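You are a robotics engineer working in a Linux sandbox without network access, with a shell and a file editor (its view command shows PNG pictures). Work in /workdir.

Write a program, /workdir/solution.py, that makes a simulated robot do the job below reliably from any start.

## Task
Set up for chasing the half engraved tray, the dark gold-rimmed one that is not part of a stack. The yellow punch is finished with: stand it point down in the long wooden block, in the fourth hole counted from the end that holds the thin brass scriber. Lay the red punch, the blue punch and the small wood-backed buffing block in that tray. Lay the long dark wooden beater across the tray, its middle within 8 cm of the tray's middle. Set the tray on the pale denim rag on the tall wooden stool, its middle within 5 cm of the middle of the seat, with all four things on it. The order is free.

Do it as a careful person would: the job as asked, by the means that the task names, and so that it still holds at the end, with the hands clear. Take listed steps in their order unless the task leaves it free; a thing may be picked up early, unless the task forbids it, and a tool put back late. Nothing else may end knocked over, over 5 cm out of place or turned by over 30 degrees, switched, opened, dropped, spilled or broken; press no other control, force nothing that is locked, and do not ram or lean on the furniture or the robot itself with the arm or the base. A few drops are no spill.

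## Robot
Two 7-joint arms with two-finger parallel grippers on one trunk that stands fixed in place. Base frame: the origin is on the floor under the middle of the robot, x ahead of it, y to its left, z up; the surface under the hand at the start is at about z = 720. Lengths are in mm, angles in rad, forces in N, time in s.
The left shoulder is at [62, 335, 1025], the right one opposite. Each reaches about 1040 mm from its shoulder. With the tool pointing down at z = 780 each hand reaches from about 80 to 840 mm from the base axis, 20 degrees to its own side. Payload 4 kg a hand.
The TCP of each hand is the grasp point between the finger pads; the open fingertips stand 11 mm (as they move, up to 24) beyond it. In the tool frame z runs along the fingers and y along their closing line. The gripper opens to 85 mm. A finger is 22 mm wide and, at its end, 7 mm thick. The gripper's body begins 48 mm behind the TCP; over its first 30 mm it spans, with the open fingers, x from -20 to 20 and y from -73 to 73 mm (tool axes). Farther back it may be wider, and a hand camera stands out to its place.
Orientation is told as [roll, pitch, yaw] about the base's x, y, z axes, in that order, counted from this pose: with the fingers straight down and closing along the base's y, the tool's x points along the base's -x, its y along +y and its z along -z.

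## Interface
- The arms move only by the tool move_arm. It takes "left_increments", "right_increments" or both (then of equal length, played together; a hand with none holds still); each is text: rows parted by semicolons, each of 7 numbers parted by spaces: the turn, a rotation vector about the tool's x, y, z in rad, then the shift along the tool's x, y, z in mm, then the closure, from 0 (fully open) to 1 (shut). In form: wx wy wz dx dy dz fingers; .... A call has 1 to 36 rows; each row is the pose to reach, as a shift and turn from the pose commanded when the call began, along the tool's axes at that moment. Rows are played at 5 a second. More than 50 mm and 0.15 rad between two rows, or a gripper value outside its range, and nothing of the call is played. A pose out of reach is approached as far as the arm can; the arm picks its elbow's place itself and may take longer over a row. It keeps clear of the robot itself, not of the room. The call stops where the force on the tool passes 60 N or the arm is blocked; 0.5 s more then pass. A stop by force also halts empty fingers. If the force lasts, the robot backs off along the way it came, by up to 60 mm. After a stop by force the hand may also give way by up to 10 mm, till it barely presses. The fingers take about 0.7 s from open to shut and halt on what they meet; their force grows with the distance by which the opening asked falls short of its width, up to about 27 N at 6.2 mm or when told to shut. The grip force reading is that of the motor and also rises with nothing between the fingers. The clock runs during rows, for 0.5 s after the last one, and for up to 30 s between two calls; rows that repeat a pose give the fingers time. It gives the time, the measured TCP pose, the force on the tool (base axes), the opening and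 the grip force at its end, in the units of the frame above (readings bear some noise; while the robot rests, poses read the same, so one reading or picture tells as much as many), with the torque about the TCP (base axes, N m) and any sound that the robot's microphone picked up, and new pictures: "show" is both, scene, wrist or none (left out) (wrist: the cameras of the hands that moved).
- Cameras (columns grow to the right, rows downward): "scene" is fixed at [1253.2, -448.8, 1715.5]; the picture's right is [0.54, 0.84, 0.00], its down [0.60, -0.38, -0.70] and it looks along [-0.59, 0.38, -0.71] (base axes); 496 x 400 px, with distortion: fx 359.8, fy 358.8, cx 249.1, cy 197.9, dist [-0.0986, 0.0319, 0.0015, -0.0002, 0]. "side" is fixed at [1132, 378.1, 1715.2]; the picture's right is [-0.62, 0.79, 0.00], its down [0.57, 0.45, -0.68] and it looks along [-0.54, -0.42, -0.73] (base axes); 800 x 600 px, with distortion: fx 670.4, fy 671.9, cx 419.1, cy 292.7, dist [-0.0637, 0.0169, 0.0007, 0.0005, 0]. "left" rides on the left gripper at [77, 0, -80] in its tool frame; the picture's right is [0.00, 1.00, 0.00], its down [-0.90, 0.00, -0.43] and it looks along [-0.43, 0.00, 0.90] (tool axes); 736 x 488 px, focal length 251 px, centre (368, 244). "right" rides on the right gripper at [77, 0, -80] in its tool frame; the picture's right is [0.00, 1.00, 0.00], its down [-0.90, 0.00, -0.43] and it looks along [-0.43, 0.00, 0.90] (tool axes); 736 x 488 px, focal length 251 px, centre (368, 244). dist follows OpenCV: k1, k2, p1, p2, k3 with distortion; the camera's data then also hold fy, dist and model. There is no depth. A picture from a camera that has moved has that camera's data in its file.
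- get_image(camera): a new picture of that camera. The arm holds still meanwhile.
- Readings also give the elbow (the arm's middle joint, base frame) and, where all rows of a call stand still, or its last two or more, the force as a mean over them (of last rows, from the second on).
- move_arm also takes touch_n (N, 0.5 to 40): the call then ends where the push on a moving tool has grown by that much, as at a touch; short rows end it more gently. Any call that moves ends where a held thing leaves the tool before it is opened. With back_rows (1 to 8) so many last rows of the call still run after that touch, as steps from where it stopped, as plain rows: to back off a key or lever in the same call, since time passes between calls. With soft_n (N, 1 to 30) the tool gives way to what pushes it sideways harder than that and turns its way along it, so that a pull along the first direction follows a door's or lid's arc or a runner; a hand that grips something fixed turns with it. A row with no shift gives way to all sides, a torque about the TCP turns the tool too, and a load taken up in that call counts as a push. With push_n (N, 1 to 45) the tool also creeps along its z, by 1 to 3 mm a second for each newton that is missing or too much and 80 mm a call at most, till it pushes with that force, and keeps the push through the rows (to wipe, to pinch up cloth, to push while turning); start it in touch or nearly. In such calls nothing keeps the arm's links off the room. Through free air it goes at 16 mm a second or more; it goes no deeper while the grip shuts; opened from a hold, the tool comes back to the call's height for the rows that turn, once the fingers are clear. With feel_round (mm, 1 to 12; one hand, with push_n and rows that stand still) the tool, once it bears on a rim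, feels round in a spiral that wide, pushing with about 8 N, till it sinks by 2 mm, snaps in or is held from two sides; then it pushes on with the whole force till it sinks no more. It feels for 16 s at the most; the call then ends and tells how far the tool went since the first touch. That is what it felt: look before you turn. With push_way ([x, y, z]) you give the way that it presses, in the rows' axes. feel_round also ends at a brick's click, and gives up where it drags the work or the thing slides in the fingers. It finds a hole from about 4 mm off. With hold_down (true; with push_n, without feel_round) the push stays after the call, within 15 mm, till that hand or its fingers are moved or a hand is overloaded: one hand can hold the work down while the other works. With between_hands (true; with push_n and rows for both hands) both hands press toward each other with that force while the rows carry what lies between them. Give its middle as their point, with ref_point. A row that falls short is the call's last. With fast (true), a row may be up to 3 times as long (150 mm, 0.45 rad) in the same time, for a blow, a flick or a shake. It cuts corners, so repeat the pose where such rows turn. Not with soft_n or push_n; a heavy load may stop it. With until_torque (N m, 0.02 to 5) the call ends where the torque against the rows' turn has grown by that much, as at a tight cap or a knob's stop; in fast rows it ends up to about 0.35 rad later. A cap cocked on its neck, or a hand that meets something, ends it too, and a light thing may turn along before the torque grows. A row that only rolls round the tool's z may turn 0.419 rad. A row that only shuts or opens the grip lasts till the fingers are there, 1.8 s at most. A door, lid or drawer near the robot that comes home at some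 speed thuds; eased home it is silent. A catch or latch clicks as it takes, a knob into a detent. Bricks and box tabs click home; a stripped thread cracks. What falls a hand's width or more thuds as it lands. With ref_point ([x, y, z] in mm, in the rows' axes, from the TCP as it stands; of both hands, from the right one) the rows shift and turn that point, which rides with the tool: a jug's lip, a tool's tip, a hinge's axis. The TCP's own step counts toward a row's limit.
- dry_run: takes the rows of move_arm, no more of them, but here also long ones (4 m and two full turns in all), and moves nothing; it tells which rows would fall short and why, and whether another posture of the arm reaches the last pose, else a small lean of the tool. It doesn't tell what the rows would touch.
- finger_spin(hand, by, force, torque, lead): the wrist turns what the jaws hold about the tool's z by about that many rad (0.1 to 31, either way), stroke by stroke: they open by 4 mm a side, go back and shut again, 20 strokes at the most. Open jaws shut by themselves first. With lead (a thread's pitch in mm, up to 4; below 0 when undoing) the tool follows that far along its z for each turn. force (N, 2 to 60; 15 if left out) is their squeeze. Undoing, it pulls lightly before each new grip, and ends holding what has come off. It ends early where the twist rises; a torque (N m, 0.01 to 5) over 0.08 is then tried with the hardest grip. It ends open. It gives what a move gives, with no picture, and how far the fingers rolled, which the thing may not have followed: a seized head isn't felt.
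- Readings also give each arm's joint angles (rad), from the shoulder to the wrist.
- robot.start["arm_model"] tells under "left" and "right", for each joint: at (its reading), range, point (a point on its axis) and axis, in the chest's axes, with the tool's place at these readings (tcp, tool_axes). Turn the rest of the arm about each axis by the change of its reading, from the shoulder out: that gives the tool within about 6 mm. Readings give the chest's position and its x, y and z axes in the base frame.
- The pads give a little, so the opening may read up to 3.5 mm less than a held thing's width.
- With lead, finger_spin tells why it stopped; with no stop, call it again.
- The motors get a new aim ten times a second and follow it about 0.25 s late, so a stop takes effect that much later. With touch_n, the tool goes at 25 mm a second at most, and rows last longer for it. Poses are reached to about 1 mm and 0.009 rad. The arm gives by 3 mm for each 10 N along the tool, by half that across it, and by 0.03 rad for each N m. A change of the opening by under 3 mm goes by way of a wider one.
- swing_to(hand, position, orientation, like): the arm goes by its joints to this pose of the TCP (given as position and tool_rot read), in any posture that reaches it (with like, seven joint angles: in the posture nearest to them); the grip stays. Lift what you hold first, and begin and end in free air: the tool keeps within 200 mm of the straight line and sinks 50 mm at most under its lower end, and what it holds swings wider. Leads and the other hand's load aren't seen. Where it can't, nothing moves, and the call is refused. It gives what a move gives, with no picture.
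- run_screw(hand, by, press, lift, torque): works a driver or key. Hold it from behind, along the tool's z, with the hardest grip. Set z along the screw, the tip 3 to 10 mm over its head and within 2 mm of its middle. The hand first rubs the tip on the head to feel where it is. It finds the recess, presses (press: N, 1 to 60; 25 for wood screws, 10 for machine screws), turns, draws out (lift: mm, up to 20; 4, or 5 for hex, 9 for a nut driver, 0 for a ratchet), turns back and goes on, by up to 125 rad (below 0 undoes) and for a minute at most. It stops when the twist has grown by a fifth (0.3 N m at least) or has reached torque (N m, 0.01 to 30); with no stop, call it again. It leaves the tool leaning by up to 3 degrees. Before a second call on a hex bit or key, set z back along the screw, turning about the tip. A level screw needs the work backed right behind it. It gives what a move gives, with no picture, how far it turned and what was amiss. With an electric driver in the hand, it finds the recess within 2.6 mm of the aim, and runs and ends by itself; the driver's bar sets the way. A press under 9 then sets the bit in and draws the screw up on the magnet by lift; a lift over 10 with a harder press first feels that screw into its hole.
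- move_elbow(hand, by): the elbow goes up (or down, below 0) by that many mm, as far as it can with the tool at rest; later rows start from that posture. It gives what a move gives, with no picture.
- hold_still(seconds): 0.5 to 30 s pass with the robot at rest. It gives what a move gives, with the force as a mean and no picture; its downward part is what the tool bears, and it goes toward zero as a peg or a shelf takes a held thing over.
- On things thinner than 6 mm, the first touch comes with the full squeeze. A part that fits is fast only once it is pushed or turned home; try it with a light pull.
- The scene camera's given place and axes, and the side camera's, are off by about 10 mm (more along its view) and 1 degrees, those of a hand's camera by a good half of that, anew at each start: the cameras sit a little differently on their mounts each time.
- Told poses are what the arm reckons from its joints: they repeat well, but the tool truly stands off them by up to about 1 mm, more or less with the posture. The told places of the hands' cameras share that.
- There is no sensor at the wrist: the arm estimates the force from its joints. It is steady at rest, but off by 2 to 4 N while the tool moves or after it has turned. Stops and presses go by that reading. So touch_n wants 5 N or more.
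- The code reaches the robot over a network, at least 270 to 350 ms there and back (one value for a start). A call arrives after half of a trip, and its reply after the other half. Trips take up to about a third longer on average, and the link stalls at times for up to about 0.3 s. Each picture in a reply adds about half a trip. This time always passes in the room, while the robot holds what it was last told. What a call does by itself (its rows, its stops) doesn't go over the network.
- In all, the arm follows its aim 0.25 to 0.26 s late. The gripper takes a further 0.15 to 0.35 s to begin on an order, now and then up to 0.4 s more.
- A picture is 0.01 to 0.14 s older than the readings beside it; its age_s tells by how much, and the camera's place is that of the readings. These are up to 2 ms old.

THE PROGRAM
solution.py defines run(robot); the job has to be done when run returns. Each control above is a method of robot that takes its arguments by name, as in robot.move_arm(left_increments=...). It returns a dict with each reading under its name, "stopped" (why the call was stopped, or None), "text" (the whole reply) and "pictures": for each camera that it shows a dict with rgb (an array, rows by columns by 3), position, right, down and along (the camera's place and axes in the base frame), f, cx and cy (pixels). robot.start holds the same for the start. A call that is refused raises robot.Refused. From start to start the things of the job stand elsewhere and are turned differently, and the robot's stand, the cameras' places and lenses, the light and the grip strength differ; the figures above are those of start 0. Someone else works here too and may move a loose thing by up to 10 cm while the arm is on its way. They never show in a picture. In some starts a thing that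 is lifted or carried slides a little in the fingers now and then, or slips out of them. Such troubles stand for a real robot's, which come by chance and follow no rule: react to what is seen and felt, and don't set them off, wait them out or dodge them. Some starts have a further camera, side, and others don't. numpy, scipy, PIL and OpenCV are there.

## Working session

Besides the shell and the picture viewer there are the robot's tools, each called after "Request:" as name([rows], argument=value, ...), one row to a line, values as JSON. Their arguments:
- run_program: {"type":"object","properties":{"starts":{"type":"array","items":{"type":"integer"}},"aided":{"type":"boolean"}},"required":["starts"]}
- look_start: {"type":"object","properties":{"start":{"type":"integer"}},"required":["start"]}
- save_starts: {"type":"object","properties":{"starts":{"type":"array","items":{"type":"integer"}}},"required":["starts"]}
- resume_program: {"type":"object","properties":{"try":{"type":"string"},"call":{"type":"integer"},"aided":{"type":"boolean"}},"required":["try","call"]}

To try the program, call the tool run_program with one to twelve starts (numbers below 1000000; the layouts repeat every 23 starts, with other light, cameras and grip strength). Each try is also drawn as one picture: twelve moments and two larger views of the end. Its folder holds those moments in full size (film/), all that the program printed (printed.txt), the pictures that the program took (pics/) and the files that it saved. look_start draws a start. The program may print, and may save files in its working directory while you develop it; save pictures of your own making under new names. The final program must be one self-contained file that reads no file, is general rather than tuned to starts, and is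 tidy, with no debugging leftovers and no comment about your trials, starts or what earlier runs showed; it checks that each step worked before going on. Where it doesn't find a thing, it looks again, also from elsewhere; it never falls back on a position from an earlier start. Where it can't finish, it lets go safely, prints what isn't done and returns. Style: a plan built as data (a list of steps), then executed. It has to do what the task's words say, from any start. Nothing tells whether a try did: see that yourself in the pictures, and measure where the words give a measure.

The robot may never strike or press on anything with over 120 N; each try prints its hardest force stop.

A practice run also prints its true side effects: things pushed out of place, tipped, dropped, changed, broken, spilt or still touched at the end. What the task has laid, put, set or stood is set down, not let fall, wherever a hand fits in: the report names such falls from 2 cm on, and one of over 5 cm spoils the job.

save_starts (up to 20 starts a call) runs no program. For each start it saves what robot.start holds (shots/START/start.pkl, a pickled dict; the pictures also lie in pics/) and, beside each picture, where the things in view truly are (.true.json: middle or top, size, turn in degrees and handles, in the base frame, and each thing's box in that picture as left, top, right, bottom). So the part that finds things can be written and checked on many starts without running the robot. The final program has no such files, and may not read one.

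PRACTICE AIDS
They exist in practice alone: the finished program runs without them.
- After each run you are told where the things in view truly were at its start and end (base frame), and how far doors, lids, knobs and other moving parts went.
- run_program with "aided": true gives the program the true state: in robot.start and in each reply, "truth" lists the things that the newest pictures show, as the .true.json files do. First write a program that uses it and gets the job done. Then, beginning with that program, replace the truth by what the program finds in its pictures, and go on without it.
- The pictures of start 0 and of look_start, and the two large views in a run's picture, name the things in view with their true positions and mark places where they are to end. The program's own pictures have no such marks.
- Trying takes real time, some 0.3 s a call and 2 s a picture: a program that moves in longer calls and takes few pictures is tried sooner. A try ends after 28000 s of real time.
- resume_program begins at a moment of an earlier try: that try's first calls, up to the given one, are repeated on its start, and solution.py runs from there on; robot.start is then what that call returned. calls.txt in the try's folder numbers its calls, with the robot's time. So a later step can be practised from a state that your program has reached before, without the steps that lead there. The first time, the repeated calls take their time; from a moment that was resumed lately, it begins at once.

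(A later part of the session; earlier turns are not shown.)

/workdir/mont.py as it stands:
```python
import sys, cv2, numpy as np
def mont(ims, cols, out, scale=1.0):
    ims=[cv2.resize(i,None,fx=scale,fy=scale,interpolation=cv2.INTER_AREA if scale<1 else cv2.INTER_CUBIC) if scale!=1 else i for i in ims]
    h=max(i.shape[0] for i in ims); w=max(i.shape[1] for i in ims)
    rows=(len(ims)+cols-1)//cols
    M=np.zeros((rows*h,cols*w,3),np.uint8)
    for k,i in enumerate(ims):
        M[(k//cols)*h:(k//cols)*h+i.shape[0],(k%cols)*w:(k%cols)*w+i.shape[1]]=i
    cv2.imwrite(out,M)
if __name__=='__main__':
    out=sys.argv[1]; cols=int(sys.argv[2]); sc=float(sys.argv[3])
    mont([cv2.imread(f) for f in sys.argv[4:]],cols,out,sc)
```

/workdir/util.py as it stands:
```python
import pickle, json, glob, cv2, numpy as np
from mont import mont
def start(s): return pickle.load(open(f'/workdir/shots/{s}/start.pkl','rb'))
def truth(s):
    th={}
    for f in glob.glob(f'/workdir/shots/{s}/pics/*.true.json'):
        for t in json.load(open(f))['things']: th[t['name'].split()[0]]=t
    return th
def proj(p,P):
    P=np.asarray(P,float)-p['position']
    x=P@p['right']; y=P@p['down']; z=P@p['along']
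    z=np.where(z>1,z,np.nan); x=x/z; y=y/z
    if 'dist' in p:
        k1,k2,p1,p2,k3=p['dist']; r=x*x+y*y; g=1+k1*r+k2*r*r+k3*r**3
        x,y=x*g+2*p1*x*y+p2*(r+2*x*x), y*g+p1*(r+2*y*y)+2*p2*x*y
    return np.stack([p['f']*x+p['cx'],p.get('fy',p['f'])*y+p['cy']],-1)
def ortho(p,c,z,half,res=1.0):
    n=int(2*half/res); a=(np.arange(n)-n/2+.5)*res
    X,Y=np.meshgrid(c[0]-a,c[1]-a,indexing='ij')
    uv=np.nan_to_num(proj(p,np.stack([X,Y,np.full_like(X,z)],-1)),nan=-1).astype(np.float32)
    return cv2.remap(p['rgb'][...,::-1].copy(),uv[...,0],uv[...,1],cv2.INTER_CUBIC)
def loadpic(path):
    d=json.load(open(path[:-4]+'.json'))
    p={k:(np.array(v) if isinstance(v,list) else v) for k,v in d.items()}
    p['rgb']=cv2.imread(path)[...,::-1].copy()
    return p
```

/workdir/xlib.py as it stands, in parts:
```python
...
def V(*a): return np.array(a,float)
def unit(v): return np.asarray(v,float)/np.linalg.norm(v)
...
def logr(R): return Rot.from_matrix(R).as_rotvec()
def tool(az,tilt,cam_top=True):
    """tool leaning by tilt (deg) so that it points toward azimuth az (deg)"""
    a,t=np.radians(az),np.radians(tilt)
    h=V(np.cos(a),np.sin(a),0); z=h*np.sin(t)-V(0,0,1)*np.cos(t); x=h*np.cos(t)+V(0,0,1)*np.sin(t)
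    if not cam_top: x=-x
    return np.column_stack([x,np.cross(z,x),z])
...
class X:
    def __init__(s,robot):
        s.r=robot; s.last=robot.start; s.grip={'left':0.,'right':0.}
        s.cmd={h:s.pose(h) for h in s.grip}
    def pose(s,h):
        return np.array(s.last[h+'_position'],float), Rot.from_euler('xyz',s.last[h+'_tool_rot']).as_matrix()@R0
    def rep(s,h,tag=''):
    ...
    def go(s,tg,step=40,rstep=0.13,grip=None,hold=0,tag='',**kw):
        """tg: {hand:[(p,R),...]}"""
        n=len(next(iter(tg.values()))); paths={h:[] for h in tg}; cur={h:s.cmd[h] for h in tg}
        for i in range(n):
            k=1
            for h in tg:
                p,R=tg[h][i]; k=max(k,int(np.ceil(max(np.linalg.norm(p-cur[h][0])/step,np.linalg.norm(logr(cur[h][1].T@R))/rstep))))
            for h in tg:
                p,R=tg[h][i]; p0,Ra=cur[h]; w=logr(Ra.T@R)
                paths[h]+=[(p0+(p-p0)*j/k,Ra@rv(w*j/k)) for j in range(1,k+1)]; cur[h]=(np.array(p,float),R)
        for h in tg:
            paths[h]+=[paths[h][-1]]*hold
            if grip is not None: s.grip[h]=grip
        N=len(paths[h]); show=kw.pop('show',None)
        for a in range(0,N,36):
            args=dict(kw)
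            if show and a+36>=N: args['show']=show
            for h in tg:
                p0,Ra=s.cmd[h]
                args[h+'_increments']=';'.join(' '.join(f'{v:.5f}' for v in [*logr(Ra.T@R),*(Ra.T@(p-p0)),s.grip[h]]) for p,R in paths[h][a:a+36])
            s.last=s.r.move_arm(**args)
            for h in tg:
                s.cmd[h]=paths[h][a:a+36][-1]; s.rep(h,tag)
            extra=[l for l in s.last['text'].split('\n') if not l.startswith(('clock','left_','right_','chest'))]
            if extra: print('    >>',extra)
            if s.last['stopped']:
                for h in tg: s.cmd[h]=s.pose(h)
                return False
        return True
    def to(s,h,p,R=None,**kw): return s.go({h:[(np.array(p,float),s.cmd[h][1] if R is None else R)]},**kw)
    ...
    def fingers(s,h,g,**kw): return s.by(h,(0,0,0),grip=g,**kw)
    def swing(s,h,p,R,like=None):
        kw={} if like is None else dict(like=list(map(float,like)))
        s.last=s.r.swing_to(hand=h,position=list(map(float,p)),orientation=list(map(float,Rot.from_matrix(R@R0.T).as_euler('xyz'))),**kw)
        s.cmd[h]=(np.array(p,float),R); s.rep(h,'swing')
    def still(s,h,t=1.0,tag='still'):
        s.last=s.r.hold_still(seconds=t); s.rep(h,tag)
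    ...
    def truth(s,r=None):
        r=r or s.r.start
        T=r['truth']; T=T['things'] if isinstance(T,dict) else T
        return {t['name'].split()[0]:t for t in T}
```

View /workdir/v/a.png

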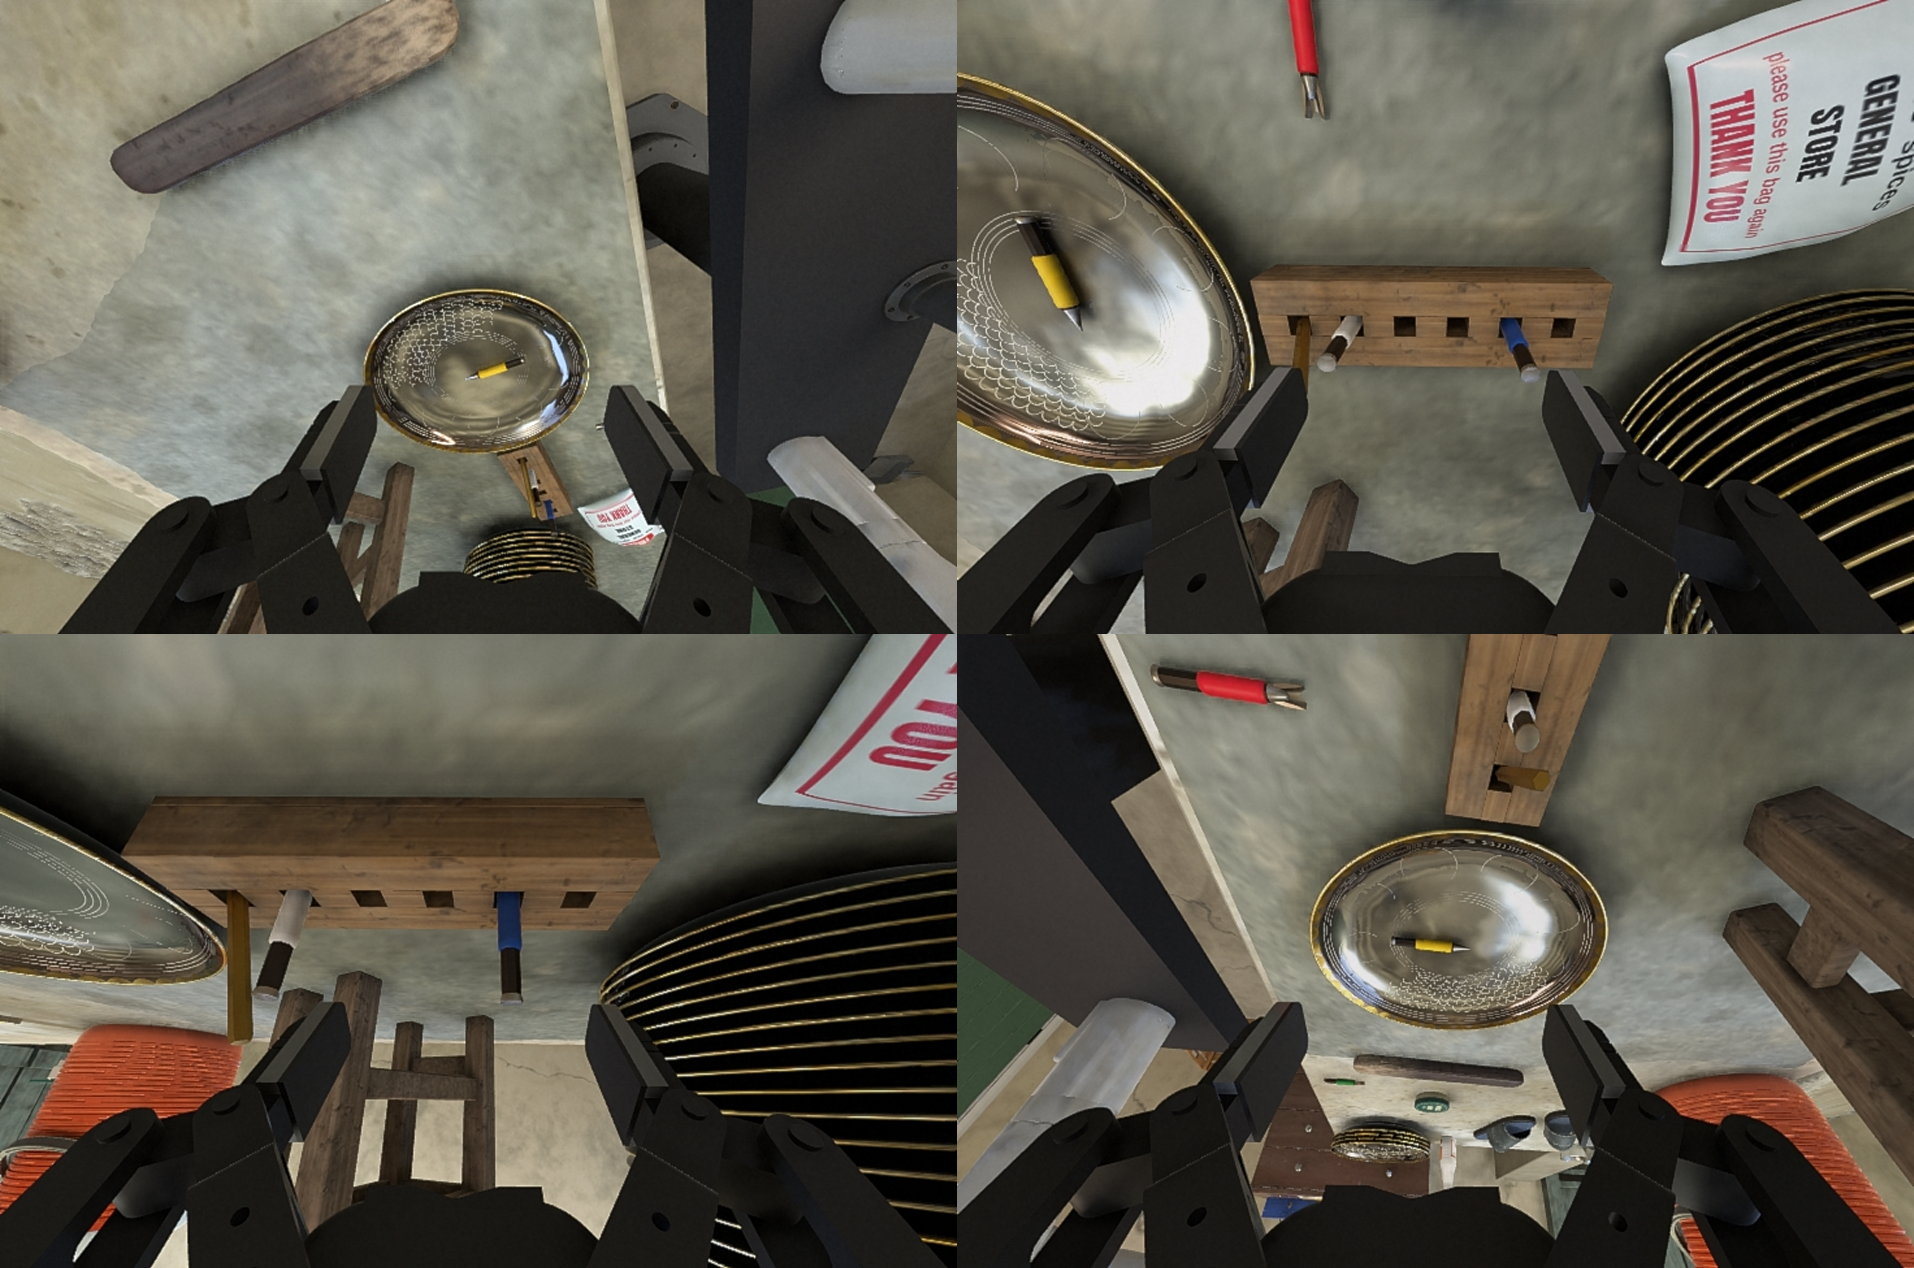

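View /workdir/v/b.png

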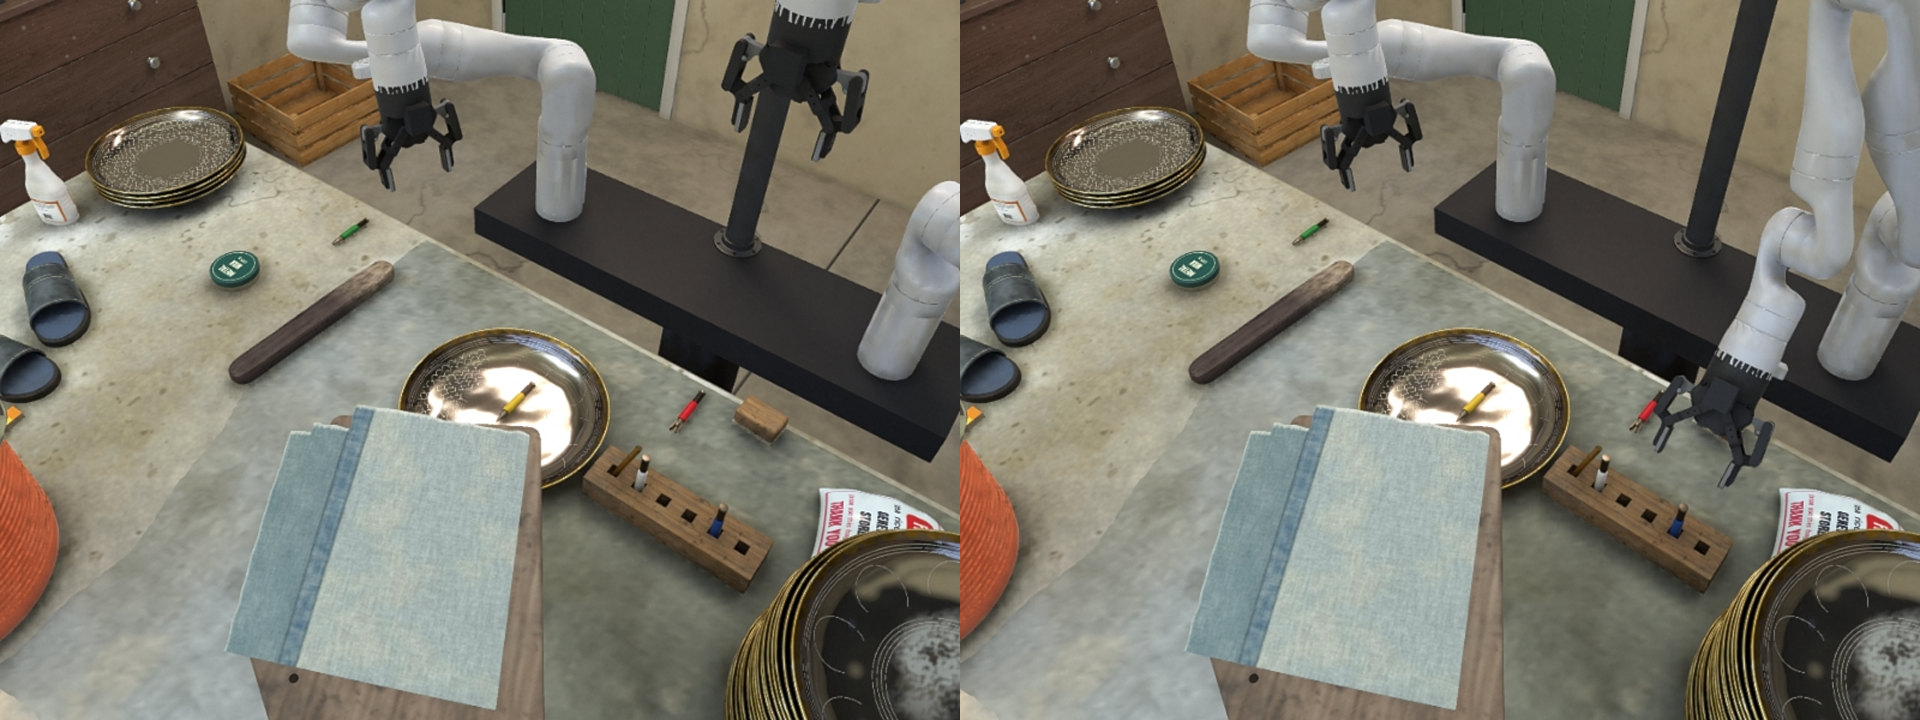

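```bash
cd /workdir; cat >> xlib.py <<'E'
def rod(a,t):
    K=np.array([[0,-a[2],a[1]],[a[2],0,-a[0]],[-a[1],a[0],0]]); return np.eye(3)+np.sin(t)*K+(1-np.cos(t))*K@K
class Kin:
    def __init__(s,st,h):
        m=st['arm_model'][h]; A=np.array(st['chest axes']).T; o=np.array(st['chest position'])
        s.q0=np.array(m['at']); s.lim=np.array(m['range']); s.pt=np.array(m['point'])@A.T+o; s.ax=np.array([unit(A@a) for a in m['axis']])
        s.tcp=A@m['tcp']+o; s.R=Rot.from_matrix(A@np.array(m['tool_axes']).T).as_matrix()
    def fk(s,q):
        R=np.eye(3); t=np.zeros(3); P=[];W=[]
        for p,a,d in zip(s.pt,s.ax,q-s.q0):
            P.append(R@p+t); W.append(R@a); Q=rod(a,d); t=t+R@(p-Q@p); R=R@Q
        return R@s.tcp+t,R@s.R,np.array(P),np.array(W)
    def ik(s,p,R,q,it=60,m=0.03):
        q=np.array(q,float)
        for i in range(it):
            c,Rc,P,W=s.fk(q); e=np.r_[(p-c)/300,logr(R@Rc.T)]
            if np.linalg.norm(e)<1e-3: break
            J=np.vstack([np.cross(W,c-P).T/300,W.T])
            for _ in range(3):
                d=J.T@np.linalg.solve(J@J.T+2e-3*np.eye(6),e)
                bad=((q<=s.lim[:,0]+m+1e-6)&(d<0))|((q>=s.lim[:,1]-m-1e-6)&(d>0))
                if not bad.any(): break
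                J=J*~bad
            q=np.clip(q+d*min(1,0.4/max(1e-9,np.abs(d).max())),s.lim[:,0]+m,s.lim[:,1]-m)
        return q,np.linalg.norm(e)
E
python3 - <<'E'
from xlib import *; from util import *
st=start(0); K={h:Kin(st,h) for h in ('left','right')}
print(K['left'].fk(V(0.73,0.5,0.47,2.53,-0.05,-0.5,2.81))[:3])
print(K['right'].fk(V(-0.82,0.96,-2.14,1.6,0.87,2.,3.06))[:3])
seed=V(0.1,0.5,0,1.6,0,1.0,0)
for h,p,R in [('left',(502,-100,750),tool(0,45)),('left',(452,-100,750),tool(0,45)),('left',(452,0,750),tool(0,45)),('right',(452,-100,750),tool(0,45)),('right',(452,0,750),tool(0,45)),
   ('left',(480,220,800),tool(0,45,False)),('left',(480,320,800),tool(0,45,False)),('left',(480,320,800),tool(-45,45,False)),('left',(480,320,800),tool(-30,45,False)),('right',(480,320,800),tool(30,45,False)),('right',(530,320,800),tool(45,45,False)),('right',(480,220,800),tool(0,45,False)),('right',(530,360,800),tool(0,45,False)),
   ('left',(480,320,800),tool(-90,45,False)),('left',(480,220,800),tool(-135,45,False))]:
    for q7 in (-2.5,0,2.5):
        s=seed.copy(); s[6]=q7
        q,e=K[h].ik(V(*p),R,s)
        if e<2e-3: print(h,p,R[:,2],q,K[h].fk(q)[2][[3,5]].ravel())
E
```

```text
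(array([480.62, 240.52, 850.65]), array([[-0.77,  0.  ,  0.64],
       [ 0.  ,  1.  , -0.  ],
       [-0.64,  0.  , -0.77]]), array([[  60.07,  329.89,  896.4 ],
       [  63.67,  333.93, 1024.8 ],
       [ 143.08,  271.34, 1209.43],
       [ 216.22,  198.14, 1392.62],
       [ 259.31,  224.75, 1190.28],
       [ 282.13,  241.09, 1088.13],
       [ 389.56,  240.74,  959.62]]))
(array([ 401.11, -331.11, 1098.82]), array([[-0.5 , -0.86,  0.01],
       [-0.86,  0.5 ,  0.01],
       [-0.01, -0.  , -1.  ]]), array([[  59.93, -330.11,  896.4 ],
       [  56.02, -333.73, 1024.8 ],
       [ 168.91, -464.19, 1145.42],
       [ 281.8 , -590.33, 1270.51],
       [ 358.15, -419.98, 1363.33],
       [ 399.23, -333.31, 1408.3 ],
       [ 400.18, -332.09, 1240.91]]))
left (502, -100, 750) [ 0.71  0.   -0.71] [ 1.23  1.    0.22  1.72  1.46  0.52 -2.49] [ 183.45   -2.82 1250.86  283.19 -100.22  968.95]
left (502, -100, 750) [ 0.71  0.   -0.71] [ 1.6   1.17  0.85  1.74 -0.1   0.13 -1.2 ] [  56.48  -59.95 1183.15  283.2   -99.96  968.9 ]
left (502, -100, 750) [ 0.71  0.   -0.71] [ 0.8   1.07 -0.46  1.7  -1.38 -1.02  0.67] [ 319.2    70.17 1230.77  283.02  -99.91  968.73]
left (452, -100, 750) [ 0.71  0.   -0.71] [ 1.32  0.98  0.2   1.8   1.46  0.57 -2.58] [ 151.8    -7.85 1258.32  233.13 -100.08  968.86]
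left (452, -100, 750) [ 0.71  0.   -0.71] [ 1.73  1.17  0.87  1.81 -0.14  0.14 -1.24] [   7.26  -56.33 1183.28  233.2   -99.95  968.91]
left (452, -100, 750) [ 0.71  0.   -0.71] [ 0.84  1.07 -0.54  1.78 -1.38 -1.13  0.58] [ 309.58   59.45 1228.86  232.99  -99.85  968.74]
left (452, 0, 750) [ 0.71  0.   -0.71] [ 1.17  0.92  0.11  2.1   1.95  0.65 -3.02] [ 196.36   24.64 1280.27  233.19   -0.37  968.95]
left (452, 0, 750) [ 0.71  0.   -0.71] [ 1.64  1.09  0.8   2.12 -0.3  -0.18 -0.99] [  41.18  -45.61 1213.75  233.18    0.07  968.89]
left (452, 0, 750) [ 0.71  0.   -0.71] [ 0.55  1.14 -0.79  2.08 -1.15 -1.37  0.45] [ 388.52  138.08 1204.75  233.04    0.1   968.76]
right (452, -100, 750) [ 0.71  0.   -0.71] [ 0.58  1.   -0.46  2.36  2.19  1.19 -3.01] [ 358.52 -142.12 1254.16  233.07  -99.82  969.01]
right (452, -100, 750) [ 0.71  0.   -0.71] [ 1.36  1.01  0.59  2.39 -0.36 -0.59 -0.77] [ 142.27   18.64 1245.48  233.25 -100.09  968.96]
right (452, -100, 750) [ 0.71  0.   -0.71] [ 0.27  1.26 -0.93  2.35 -0.96 -1.6   0.42] [ 445.94 -230.65 1159.86  233.09 -100.18  968.79]
right (452, 0, 750) [ 0.71  0.   -0.71] [ 1.17  0.92  0.11  2.1   1.95  0.65 -3.02] [ 195.97  -24.5  1280.1   233.17    0.42  968.93]
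right (452, 0, 750) [ 0.71  0.   -0.71] [ 1.64  1.09  0.8   2.12 -0.3  -0.18 -0.99] [  41.25   45.52 1213.69  233.26   -0.07  968.97]
right (452, 0, 750) [ 0.71  0.   -0.71] [ 0.55  1.14 -0.79  2.08 -1.15 -1.37  0.45] [ 388.33 -138.1  1204.83  233.08   -0.2   968.79]
left (480, 320, 800) [ 0.5  -0.5  -0.71] [-1.17  1.09 -0.99  2.32 -0.39 -0.16 -1.34] [ 196.32  673.8  1225.41  325.2   474.79 1018.79]
left (480, 320, 800) [ 0.5  -0.5  -0.71] [-0.6   0.76 -0.13  2.34 -1.82  0.68 -0.03] [ 294.61  497.73 1331.13  325.18  474.66 1018.98]
left (480, 320, 800) [ 0.5  -0.5  -0.71] [-0.34  0.75  0.22  2.35  1.36 -0.92  3.02] [ 330.92  431.15 1330.42  325.61  474.93 1019.04]
left (480, 320, 800) [ 0.61 -0.35 -0.71] [-1.06  1.07 -0.96  2.48 -0.18 -0.56 -1.81] [ 231.22  655.15 1229.71  290.44  429.52 1018.79]
left (480, 320, 800) [ 0.61 -0.35 -0.71] [-0.52  0.76 -0.14  2.5  -2.36  0.79  0.22] [ 310.06  477.86 1329.14  290.82  429.51 1018.99]
right (480, 320, 800) [ 0.61  0.35 -0.71] [ 1.66  1.29  1.11  1.33 -1.25  0.43 -3.02] [  31.56   75.16 1134.87  290.64  210.27 1018.86]
right (480, 320, 800) [ 0.61  0.35 -0.71] [ 1.    1.07 -0.33  1.3  -1.57 -0.65 -1.83] [ 263.98  -23.04 1227.68  290.4   210.35 1018.72]
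right (480, 320, 800) [ 0.61  0.35 -0.71] [1.39 1.07 0.44 1.32 0.61 0.23 1.82] [ 132.83   32.86 1224.88  290.61  210.48 1018.99]
right (530, 320, 800) [ 0.5   0.5  -0.71] [ 1.14  1.05  0.27  1.31 -0.44  0.04 -3.02] [ 216.7    -0.33 1233.98  375.44  165.09 1018.87]
right (530, 320, 800) [ 0.5   0.5  -0.71] [ 0.93  1.05 -0.13  1.31 -1.59 -0.23 -1.62] [ 280.63  -41.04 1236.49  375.05  164.84 1018.48]
right (530, 320, 800) [ 0.5   0.5  -0.71] [1.11 1.04 0.21 1.31 0.56 0.04 2.3 ] [ 226.37   -6.46 1236.07  375.45  165.25 1018.99]
right (480, 220, 800) [ 0.71  0.   -0.71] [ 1.1   1.05 -0.22  1.31  1.28  0.96  1.06] [ 228.88   -6.64 1234.34  261.28  220.08 1018.98]
right (480, 220, 800) [ 0.71  0.   -0.71] [1.46 1.07 0.48 1.33 0.59 0.62 1.41] [ 105.7    38.24 1223.09  261.18  219.98 1019.05]
right (530, 360, 800) [ 0.71  0.   -0.71] [ 1.21  1.54 -0.29  0.1   1.06  1.29  1.76] [ 214.16   61.2  1037.93  311.23  359.62 1018.99]
right (530, 360, 800) [ 0.71  0.   -0.71] [1.23 1.53 0.28 0.11 0.48 1.27 1.79] [ 204.08   64.9  1041.3   311.23  359.62 1018.99]
left (480, 320, 800) [ 0.   -0.71 -0.71] [-0.83  0.97 -0.58  1.77 -0.33  0.85 -0.92] [ 289.62  588.76 1264.23  479.93  538.9  1018.86]
left (480, 320, 800) [ 0.   -0.71 -0.71] [-0.41  0.87  0.09  1.79 -0.85  1.12 -0.45] [ 352.94  462.38 1296.25  479.89  538.84 1018.86]
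left (480, 320, 800) [ 0.   -0.71 -0.71] [-0.62  0.89 -0.25  1.78  2.51 -0.96  2.49] [ 321.66  525.18 1290.22  480.17  538.76 1018.95]
left (480, 220, 800) [-0.5  -0.5  -0.71] [-0.38  1.12 -0.59  1.34 -0.04  1.34 -0.83] [ 407.87  473.67 1212.94  634.71  374.82 1018.83]
left (480, 220, 800) [-0.5  -0.5  -0.71] [-0.06  1.02  0.04  1.36 -0.51  1.45 -0.45] [ 417.33  356.45 1245.42  634.68  374.81 1018.86]
```

```bash
cd /workdir; python3 - <<'E'
import re
s=open('xlib.py').read()
s=s.replace("""if not l.startswith(('clock','left_','right_','chest'))]""","""if not l.startswith(('clock','left_','right_','chest')) and 'joints allow' not in l]""")
s=s.replace("""        s.cmd={h:s.pose(h) for h in s.grip}
""","""        s.cmd={h:s.pose(h) for h in s.grip}
        s.st0=robot.start if 'arm_model' in robot.start else None
""")
s=s.replace("""            if s.last['stopped']:""","""            if s.last['stopped'] or 'out of reach' in s.last['text']:""")
open('xlib.py','w').write(s)
E
cat > e2.py <<'E'
def run(robot):
    x=X(robot); T=x.truth()
    C=V(*T['half']['centre']); H=V(*T['third']['top'])
    x.swing('right',V(500,-330,950),tool(90,45,False),like=V(-0.5,0.9,0,1.7,-0.8,1.1,-0.6))
    x.to('right',V(500,-290,790),tool(90,60,False),show='wrist')
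    x.to('right',V(530,-255,790),tool(90,60,False),show='wrist')
    x.to('right',V(500,-330,850),tool(90,60,False))
    x.swing('left',V(450,100,1100),tool(-45,0,True),like=V(0.5,0.5,0,1.6,0,1.0,-0.3))
    x.to('left',V(C[0],C[1]+40,800),tool(-90,0,True),grip=1.0)
    for (dx,dy) in ((-240,-40),(0,30),(0,70),(0,100),(0,120),(-155,0)):
        x.to('left',V(C[0]+dx,C[1]+dy,800),tool(-90 if dx else 0,0,True))
        x.to('left',V(C[0]+dx,C[1]+dy,735),touch_n=5,step=2,tag='probe',show='wrist' if dy==120 else None)
        x.still('left',0.6)
        x.to('left',V(C[0]+dx,C[1]+dy,800))
    x.to('left',V(600,170,1200),tool(0,20,True),grip=0)
    x.to('left',V(720,150,1300),tool(0,50,True),show='wrist')
    x.fingers('left',1.0,show='wrist')
E
cat xlib.py e2.py > solution.py
```

```text
(no output)
```

Request:
run_program(starts=[0], aided=true)

```text
start 0: the program ran to its end; ended at 100 s after 33 calls; force stops 0; side effects: none; picture: runs/004_start0/film.png
truly, at the start (base frame, mm): yellow dot punch middle [502.0, -100.0, 737.0], turned -90.0 degrees; third hole from the left in the punch block top [530.0, 220.0, 728.0], turned -90.0 degrees; red scale punch middle [342.0, 120.0, 726.0], turned 0.0 degrees; half engraved tray middle [530.0, -100.0, 741.0], turned -90.0 degrees; blue ring punch middle [530.0, 260.0, 776.0], turned -90.0 degrees; felt buffing block middle [299.0, 220.0, 737.0], turned 85.0 degrees; wooden beater middle [564.0, -487.0, 735.0], turned 177.0 degrees; seat of the work stool top [945.0, 132.0, 1076.0], turned -90.0 degrees
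truly, at the end (base frame, mm): yellow dot punch middle [502.0, -100.0, 737.0], turned -90.0 degrees; third hole from the left in the punch block top [530.0, 220.0, 728.0], turned -90.0 degrees; red scale punch middle [342.0, 120.0, 726.0], turned 0.0 degrees; half engraved tray middle [529.0, -100.0, 741.0], turned -90.0 degrees; blue ring punch middle [530.0, 260.0, 776.0], turned -90.0 degrees; felt buffing block middle [299.0, 220.0, 737.0], turned 85.0 degrees; wooden beater middle [564.0, -487.0, 735.0], turned 177.0 degrees; seat of the work stool top [945.0, 132.0, 1076.0], turned -90.0 degrees; denim rag middle [916.0, 61.0, 1074.0], its own corners [[744.0, 103.0, 1075.0], [883.0, -94.0, 1068.0], [1074.0, 36.0, 1074.0], [972.0, 240.0, 1075.0]], 100% lying open; green star punch middle [352.0, -620.0, 726.0], turned -90.0 degrees; work stool middle [932.0, 122.0, 897.0], turned -62.0 degrees; lid of the wax tin middle [570.0, -700.0, 741.0], turned -90.0 degrees; tin of wax middle [570.0, -700.0, 732.0], turned -90.0 degrees; brass scriber middle [530.0, 111.0, 786.0], turned -90.0 degrees
the tool got
    >> ["stopped in row 23 (left hand): the force on the tool changed by as much as was asked; the commanded pose now lies on the row's line, as far along as the tool got"]
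still      t=80.8 l p=[529.6  19.4 759.5] dp=[0.  0.  0.1] dr=[0. 0. 0.] F=[-0.1, 0.8, 2.4] T=[0.03, 0.0, -0.35] gap=0.0 gf=15.1 q=[ 0.66  0.91  0.14  1.41 -0.15  0.83 -0.47] el=[326.1, 129.1, 1282.2] stop=None
           t=82.0 l p=[530.1  20.7 799.4] dp=[ 0.1  0.7 -0.6] dr=[-0. -2.  0.] F=[0.9, 0.1, 1.6] T=[-0.04, 0.28, -0.14] gap=0.0 gf=14.5 q=[ 0.67  0.85  0.15  1.4  -0.14  0.91 -0.48] el=[311.9, 139.2, 1302.7] stop=None
           t=86.2 l p=[375.9 -98.5 800.5] dp=[0.9 1.5 0.5] dr=[-2.  -1.   1.2] F=[0.7, 1.1, 4.3] T=[-0.01, 0.25, -0.36] gap=0.0 gf=14.4 q=[ 0.79  0.81 -0.25  1.51  0.24  0.85  0.45] el=[278.1, 118.9, 1316.1] stop=None
probe      t=89.4 l p=[376.3 -99.5 784.5] dp=[ 1.3  0.5 49.5] dr=[-2.   -3.    1.21] F=[0.8, -0.4, 1.2] T=[0.02, 0.18, 0.08] gap=0.0 gf=14.4 q=[ 0.79  0.84 -0.24  1.52  0.25  0.82  0.44] el=[283.2, 112.0, 1306.9] stop=stopped in row 12 (left hand): the force on the tool changed by as much as was asked; the commanded pose now lies on the row's line, as far along as the tool got
    >> ["stopped in row 12 (left hand): the force on the tool changed by as much as was asked; the commanded pose now lies on the row's line, as far along as the tool got"]
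still      t=90.8 l p=[376.1 -99.4 784.4] dp=[-0.2  0.1 -0.1] dr=[0. 0. 0.] F=[3.0, -2.5, 1.0] T=[0.11, 0.2, 0.07] gap=0.0 gf=14.2 q=[ 0.79  0.84 -0.24  1.52  0.25  0.81  0.44] el=[283.0, 111.9, 1307.9] stop=None
           t=91.8 l p=[374.2 -98.9 798.2] dp=[-0.8  1.1 -1.8] dr=[ 2.  2. -1.] F=[-1.1, -0.5, -0.5] T=[-0.15, -0.03, -0.01] gap=0.0 gf=14.2 q=[ 0.79  0.81 -0.25  1.51  0.25  0.85  0.44] el=[279.0, 116.9, 1315.0] stop=None
           t=95.5 l p=[ 599.9  171.1 1198.2] dp=[-0.1  1.1 -1.8] dr=[-2.82  0.07 -0.62] F=[-0.9, -0.3, -4.2] T=[-0.14, -0.55, 0.05] gap=85.1 gf=0.1 q=[ 0.42  0.38  0.14  0.96  0.05  1.48 -0.3 ] el=[204.8, 271.1, 1414.9] stop=None
           t=97.3 l p=[ 720.5  150.8 1298.8] dp=[ 0.5  0.8 -1.2] dr=[1.29 6.67 2.12] F=[0.4, -0.2, -4.0] T=[-0.2, -0.5, 0.27] gap=85.1 gf=0.0 q=[ 0.5   0.39  0.19  0.92  0.23  1.03 -0.39] el=[202.0, 258.1, 1414.1] stop=None
           t=99.7 l p=[ 719.9  150.3 1298.5] dp=[-0.1  0.3 -1.5] dr=[1.94 3.66 0.7 ] F=[0.0, -0.7, -4.5] T=[-0.18, -0.7, 0.18] gap=0.0 gf=22.0 q=[ 0.51  0.38  0.19  0.93  0.24  1.02 -0.39] el=[200.1, 258.9, 1415.0] stop=None
```

```bash
cd /workdir; R=$(ls -d runs/* | tail -1); cut -c1-250 $R/printed.txt | head -32; ls $R/pics/*.png
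```

```text
swing      t=10.7 r p=[ 499.9 -329.9  950. ] dp=[-0.1  0.1  0. ] dr=[ 3.62 -4.93  2.24] F=[-1.4, -5.6, 4.1] T=[0.35, -0.3, -0.15] gap=85.1 gf=0.0 q=[-0.58  0.64 -0.17  1.62 -0.63  1.32 -0.85] el=[266.1, -469.9, 1364.1] stop=None
           t=12.5 r p=[ 500.3 -290.3  790.1] dp=[ 0.3 -0.3  0.1] dr=[-0.2   2.5   2.53] F=[0.9, -6.9, 3.4] T=[0.23, -0.1, 0.17] gap=85.1 gf=0.1 q=[-0.64  1.09 -0.26  1.65 -0.75  1.13 -0.53] el=[353.8, -557.1, 1222.0] stop=None
           t=13.8 r p=[ 530.  -254.7  789.7] dp=[ 0.   0.3 -0.3] dr=[ 1.8  -1.    1.47] F=[0.3, -7.3, 2.5] T=[0.4, -0.26, 0.03] gap=85.1 gf=0.1 q=[-0.57  1.1  -0.29  1.6  -0.79  1.1  -0.58] el=[372.9, -535.9, 1215.1] stop=None
           t=15.4 r p=[ 500.1 -330.6  850.1] dp=[ 0.1 -0.6  0.1] dr=[-0.2  -2.5  -3.13] F=[1.5, -6.6, 2.9] T=[0.46, 0.0, 0.19] gap=85.1 gf=0.0 q=[-0.7   0.98 -0.24  1.6  -0.71  1.28 -0.61] el=[323.0, -556.9, 1262.0] stop=None
swing      t=23.1 l p=[ 450.   100.4 1099.5] dp=[ 0.   0.4 -0.5] dr=[ 1.42  1.41 -3.19] F=[-1.5, -2.2, -8.1] T=[0.25, -0.29, -0.17] gap=85.1 gf=0.1 q=[ 0.5   0.34 -0.05  1.27  0.02  1.53  0.25] el=[185.0, 267.8, 1422.0] stop=None
           t=26.5 l p=[531.  -59.4 800.5] dp=[1.  0.6 0.5] dr=[5.   0.01 2.2 ] F=[-1.6, -0.1, -4.7] T=[0.05, -0.3, -0.12] gap=0.0 gf=14.7 q=[ 0.59  0.96 -0.21  1.15  0.2   1.05  0.76] el=[348.0, 140.9, 1266.1] stop=None
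           t=29.4 l p=[ 291.  -140.1  800.2] dp=[ 1.  -0.1  0.2] dr=[ 0.  -2.   1.2] F=[-0.9, -1.2, -5.6] T=[0.08, -0.37, -0.23] gap=0.0 gf=14.9 q=[ 1.    0.79 -0.2   1.55  0.19  0.82  0.3 ] el=[227.0, 82.9, 1322.1] stop=None
probe      t=36.5 l p=[ 290.5 -140.   743.8] dp=[0.5 0.  8.8] dr=[ 0.  -2.   1.2] F=[0.5, 0.7, 1.2] T=[0.1, 0.19, 0.27] gap=0.0 gf=14.4 q=[ 1.01  0.89 -0.18  1.57  0.21  0.7   0.28] el=[238.0, 58.0, 1292.0] stop=stopped in row 31 (left hand): the for
    >> ["stopped in row 31 (left hand): the force on the tool changed by as much as was asked; the commanded pose now lies on the row's line, as far along as the tool got"]
still      t=37.9 l p=[ 290.6 -140.2  743.8] dp=[ 0.1 -0.2  0. ] dr=[-2. -2.  0.] F=[0.4, 0.7, 1.0] T=[0.04, 0.15, 0.18] gap=0.0 gf=14.2 q=[ 1.01  0.89 -0.18  1.57  0.21  0.7   0.28] el=[238.0, 58.0, 1292.0] stop=None
           t=39.8 l p=[ 290.2 -139.6  800. ] dp=[0.2 0.4 0. ] dr=[-2. -2.  0.] F=[0.5, -0.2, -0.2] T=[0.01, 0.12, 0.08] gap=0.0 gf=14.3 q=[ 0.99  0.79 -0.2   1.55  0.2   0.82  0.3 ] el=[227.0, 83.0, 1322.0] stop=None
           t=44.0 l p=[529.4 -71.2 799.8] dp=[-0.6 -1.2 -0.2] dr=[ 0.02  7.   -5.59] F=[-0.4, -1.3, -2.9] T=[0.36, 0.01, -0.03] gap=0.0 gf=14.0 q=[ 0.78  0.96  0.17  1.13 -0.17  1.07 -0.59] el=[310.0, 90.0, 1264.0] stop=None
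probe      t=49.9 l p=[529.3 -70.1 755.1] dp=[-0.7 -0.1 20.1] dr=[ 0.02  7.   -5.59] F=[0.1, 1.2, 0.8] T=[-0.27, -0.03, 0.13] gap=0.0 gf=15.7 q=[ 0.78  1.03  0.16  1.15 -0.17  0.98 -0.59] el=[321.1, 80.9, 1242.1] stop=stopped in row 26 (left hand): t
    >> ["stopped in row 26 (left hand): the force on the tool changed by as much as was asked; the commanded pose now lies on the row's line, as far along as the tool got"]
still      t=51.4 l p=[529.4 -70.2 755.1] dp=[ 0.1 -0.1  0. ] dr=[0. 0. 0.] F=[0.4, 1.0, 0.8] T=[-0.25, 0.09, 0.08] gap=0.0 gf=14.4 q=[ 0.78  1.03  0.16  1.15 -0.17  0.98 -0.59] el=[321.1, 80.9, 1242.1] stop=None
           t=52.7 l p=[529.6 -70.6 800. ] dp=[-0.4 -0.6  0. ] dr=[-0.01 -2.   -0.  ] F=[0.1, 0.5, 2.9] T=[-0.22, 0.09, 0.1] gap=0.0 gf=14.5 q=[ 0.78  0.96  0.17  1.13 -0.16  1.06 -0.6 ] el=[310.1, 91.0, 1263.8] stop=None
           t=54.5 l p=[529.6 -30.4 798.8] dp=[-0.4 -0.4 -1.2] dr=[ 2.02 -6.99  6.6 ] F=[0.5, 0.8, 0.5] T=[-0.33, 0.01, 0.14] gap=0.0 gf=14.5 q=[ 0.74  0.9   0.17  1.27 -0.15  0.97 -0.56] el=[307.8, 110.0, 1284.1] stop=None
probe      t=60.3 l p=[529.9 -30.6 755.2] dp=[-0.1 -0.6 20.2] dr=[ 2.02 -6.99  6.6 ] F=[-0.7, -1.3, 1.1] T=[0.33, 0.01, 0.0] gap=0.0 gf=16.8 q=[ 0.74  0.97  0.16  1.29 -0.16  0.89 -0.55] el=[320.8, 100.0, 1262.1] stop=stopped in row 25 (left hand): t
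    >> ["stopped in row 25 (left hand): the force on the tool changed by as much as was asked; the commanded pose now lies on the row's line, as far along as the tool got"]
still      t=61.7 l p=[530.1 -30.7 755.2] dp=[ 0.2 -0.1  0. ] dr=[0. 0. 0.] F=[-0.5, -1.7, -0.3] T=[0.28, -0.03, -0.02] gap=0.0 gf=14.5 q=[ 0.74  0.97  0.16  1.29 -0.16  0.89 -0.55] el=[320.8, 100.0, 1262.1] stop=None
           t=63.1 l p=[530.3 -29.9 799.9] dp=[ 0.3  0.1 -0.1] dr=[-1.99 -2.01 -0.02] F=[-0.1, -1.1, -0.7] T=[0.11, 0.02, 0.02] gap=0.0 gf=14.3 q=[ 0.74  0.9   0.17  1.27 -0.15  0.98 -0.56] el=[308.0, 111.2, 1284.9] stop=None
           t=64.2 l p=[530.    1.  799.7] dp=[ 0.   1.  -0.3] dr=[-2.    5.   -0.59] F=[-1.3, 0.0, -0.6] T=[-0.07, -0.16, -0.02] gap=0.0 gf=14.8 q=[ 0.69  0.87  0.15  1.34 -0.15  0.94 -0.5 ] el=[312.1, 128.9, 1294.9] stop=None
probe      t=70.2 l p=[530.2   0.1 755.8] dp=[ 0.2  0.1 20.8] dr=[-2.    5.   -1.59] F=[0.7, 0.9, 1.7] T=[-0.03, 0.29, 0.01] gap=0.0 gf=14.0 q=[ 0.69  0.94  0.14  1.36 -0.16  0.86 -0.49] el=[327.0, 119.0, 1272.0] stop=stopped in row 26 (left hand): t
    >> ["stopped in row 26 (left hand): the force on the tool changed by as much as was asked; the commanded pose now lies on the row's line, as far along as the tool got"]
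still      t=71.6 l p=[530.2   0.1 755.8] dp=[0. 0. 0.] dr=[0. 0. 0.] F=[0.6, 0.8, 0.7] T=[-0.07, 0.27, 0.0] gap=0.0 gf=14.5 q=[ 0.68  0.94  0.14  1.36 -0.16  0.86 -0.49] el=[327.0, 119.0, 1272.0] stop=None
           t=72.8 l p=[529.5   0.2 799.8] dp=[-0.5  0.2 -0.2] dr=[-0. -1.  0.] F=[1.1, -0.4, 0.3] T=[-0.05, 0.09, 0.1] gap=0.0 gf=14.4 q=[ 0.69  0.87  0.15  1.34 -0.15  0.94 -0.5 ] el=[311.9, 128.9, 1295.1] stop=None
           t=73.8 l p=[529.6  19.3 799.8] dp=[-0.4 -0.7 -0.2] dr=[ 1.99 -6.   -3.59] F=[0.0, 0.0, -0.6] T=[0.18, -0.12, 0.07] gap=0.0 gf=15.1 q=[ 0.67  0.85  0.15  1.4  -0.14  0.91 -0.48] el=[311.1, 138.9, 1303.0] stop=None
probe      t=79.2 l p=[529.6  19.4 759.4] dp=[-0.4 -0.6 24.4] dr=[ 2.   -1.   -1.59] F=[-0.1, 0.7, 2.6] T=[0.04, -0.06, -0.38] gap=0.0 gf=14.9 q=[ 0.66  0.91  0.14  1.41 -0.15  0.83 -0.47] el=[326.1, 129.1, 1282.2] stop=stopped in row 23 (left hand):
    >> ["stopped in row 23 (left hand): the force on the tool changed by as much as was asked; the commanded pose now lies on the row's line, as far along as the tool got"]
still      t=80.8 l p=[529.6  19.4 759.5] dp=[0.  0.  0.1] dr=[0. 0. 0.] F=[-0.1, 0.8, 2.4] T=[0.03, 0.0, -0.35] gap=0.0 gf=15.1 q=[ 0.66  0.91  0.14  1.41 -0.15  0.83 -0.47] el=[326.1, 129.1, 1282.2] stop=None
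           t=82.0 l p=[530.1  20.7 799.4] dp=[ 0.1  0.7 -0.6] dr=[-0. -2.  0.] F=[0.9, 0.1, 1.6] T=[-0.04, 0.28, -0.14] gap=0.0 gf=14.5 q=[ 0.67  0.85  0.15  1.4  -0.14  0.91 -0.48] el=[311.9, 139.2, 1302.7] stop=None
           t=86.2 l p=[375.9 -98.5 800.5] dp=[0.9 1.5 0.5] dr=[-2.  -1.   1.2] F=[0.7, 1.1, 4.3] T=[-0.01, 0.25, -0.36] gap=0.0 gf=14.4 q=[ 0.79  0.81 -0.25  1.51  0.24  0.85  0.45] el=[278.1, 118.9, 1316.1] stop=None
runs/004_start0/pics/000_left.png
runs/004_start0/pics/000_right.png
runs/004_start0/pics/000_scene.png
runs/004_start0/pics/000_side.png
runs/004_start0/pics/003_right.png
runs/004_start0/pics/004_right.png
runs/004_start0/pics/032_left.png
runs/004_start0/pics/043_left.png
runs/004_start0/pics/045_left.png
```

```bash
cd /workdir; P=runs/004_start0/pics; python3 mont.py v/a.png 2 1.2 $P/003_right.png $P/004_right.png $P/043_left.png $P/045_left.png; python3 - <<'E'
from util import *
p=loadpic('runs/004_start0/pics/003_right.png'); print(p['position'])
# rectify to plane y=-100
X,Z=np.meshgrid(np.arange(340,720,0.25),np.arange(800,700,-0.25))
uv=proj(p,np.stack([X,np.full_like(X,-100),Z],-1)).astype(np.float32)
im=cv2.remap(p['rgb'][...,::-1].copy(),uv[...,0],uv[...,1],cv2.INTER_CUBIC)
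im=(255*(im/255.)**0.6).astype(np.uint8)
for z in (720,762): im[int((800-z)*4),::6]=(0,0,255)
for x in range(370,700,20): im[::6,int((x-340)*4)]=(0,255,0)
cv2.imwrite('v/b.png',im)
E
```

```text
[ 501.6 -398.   763.7]
```

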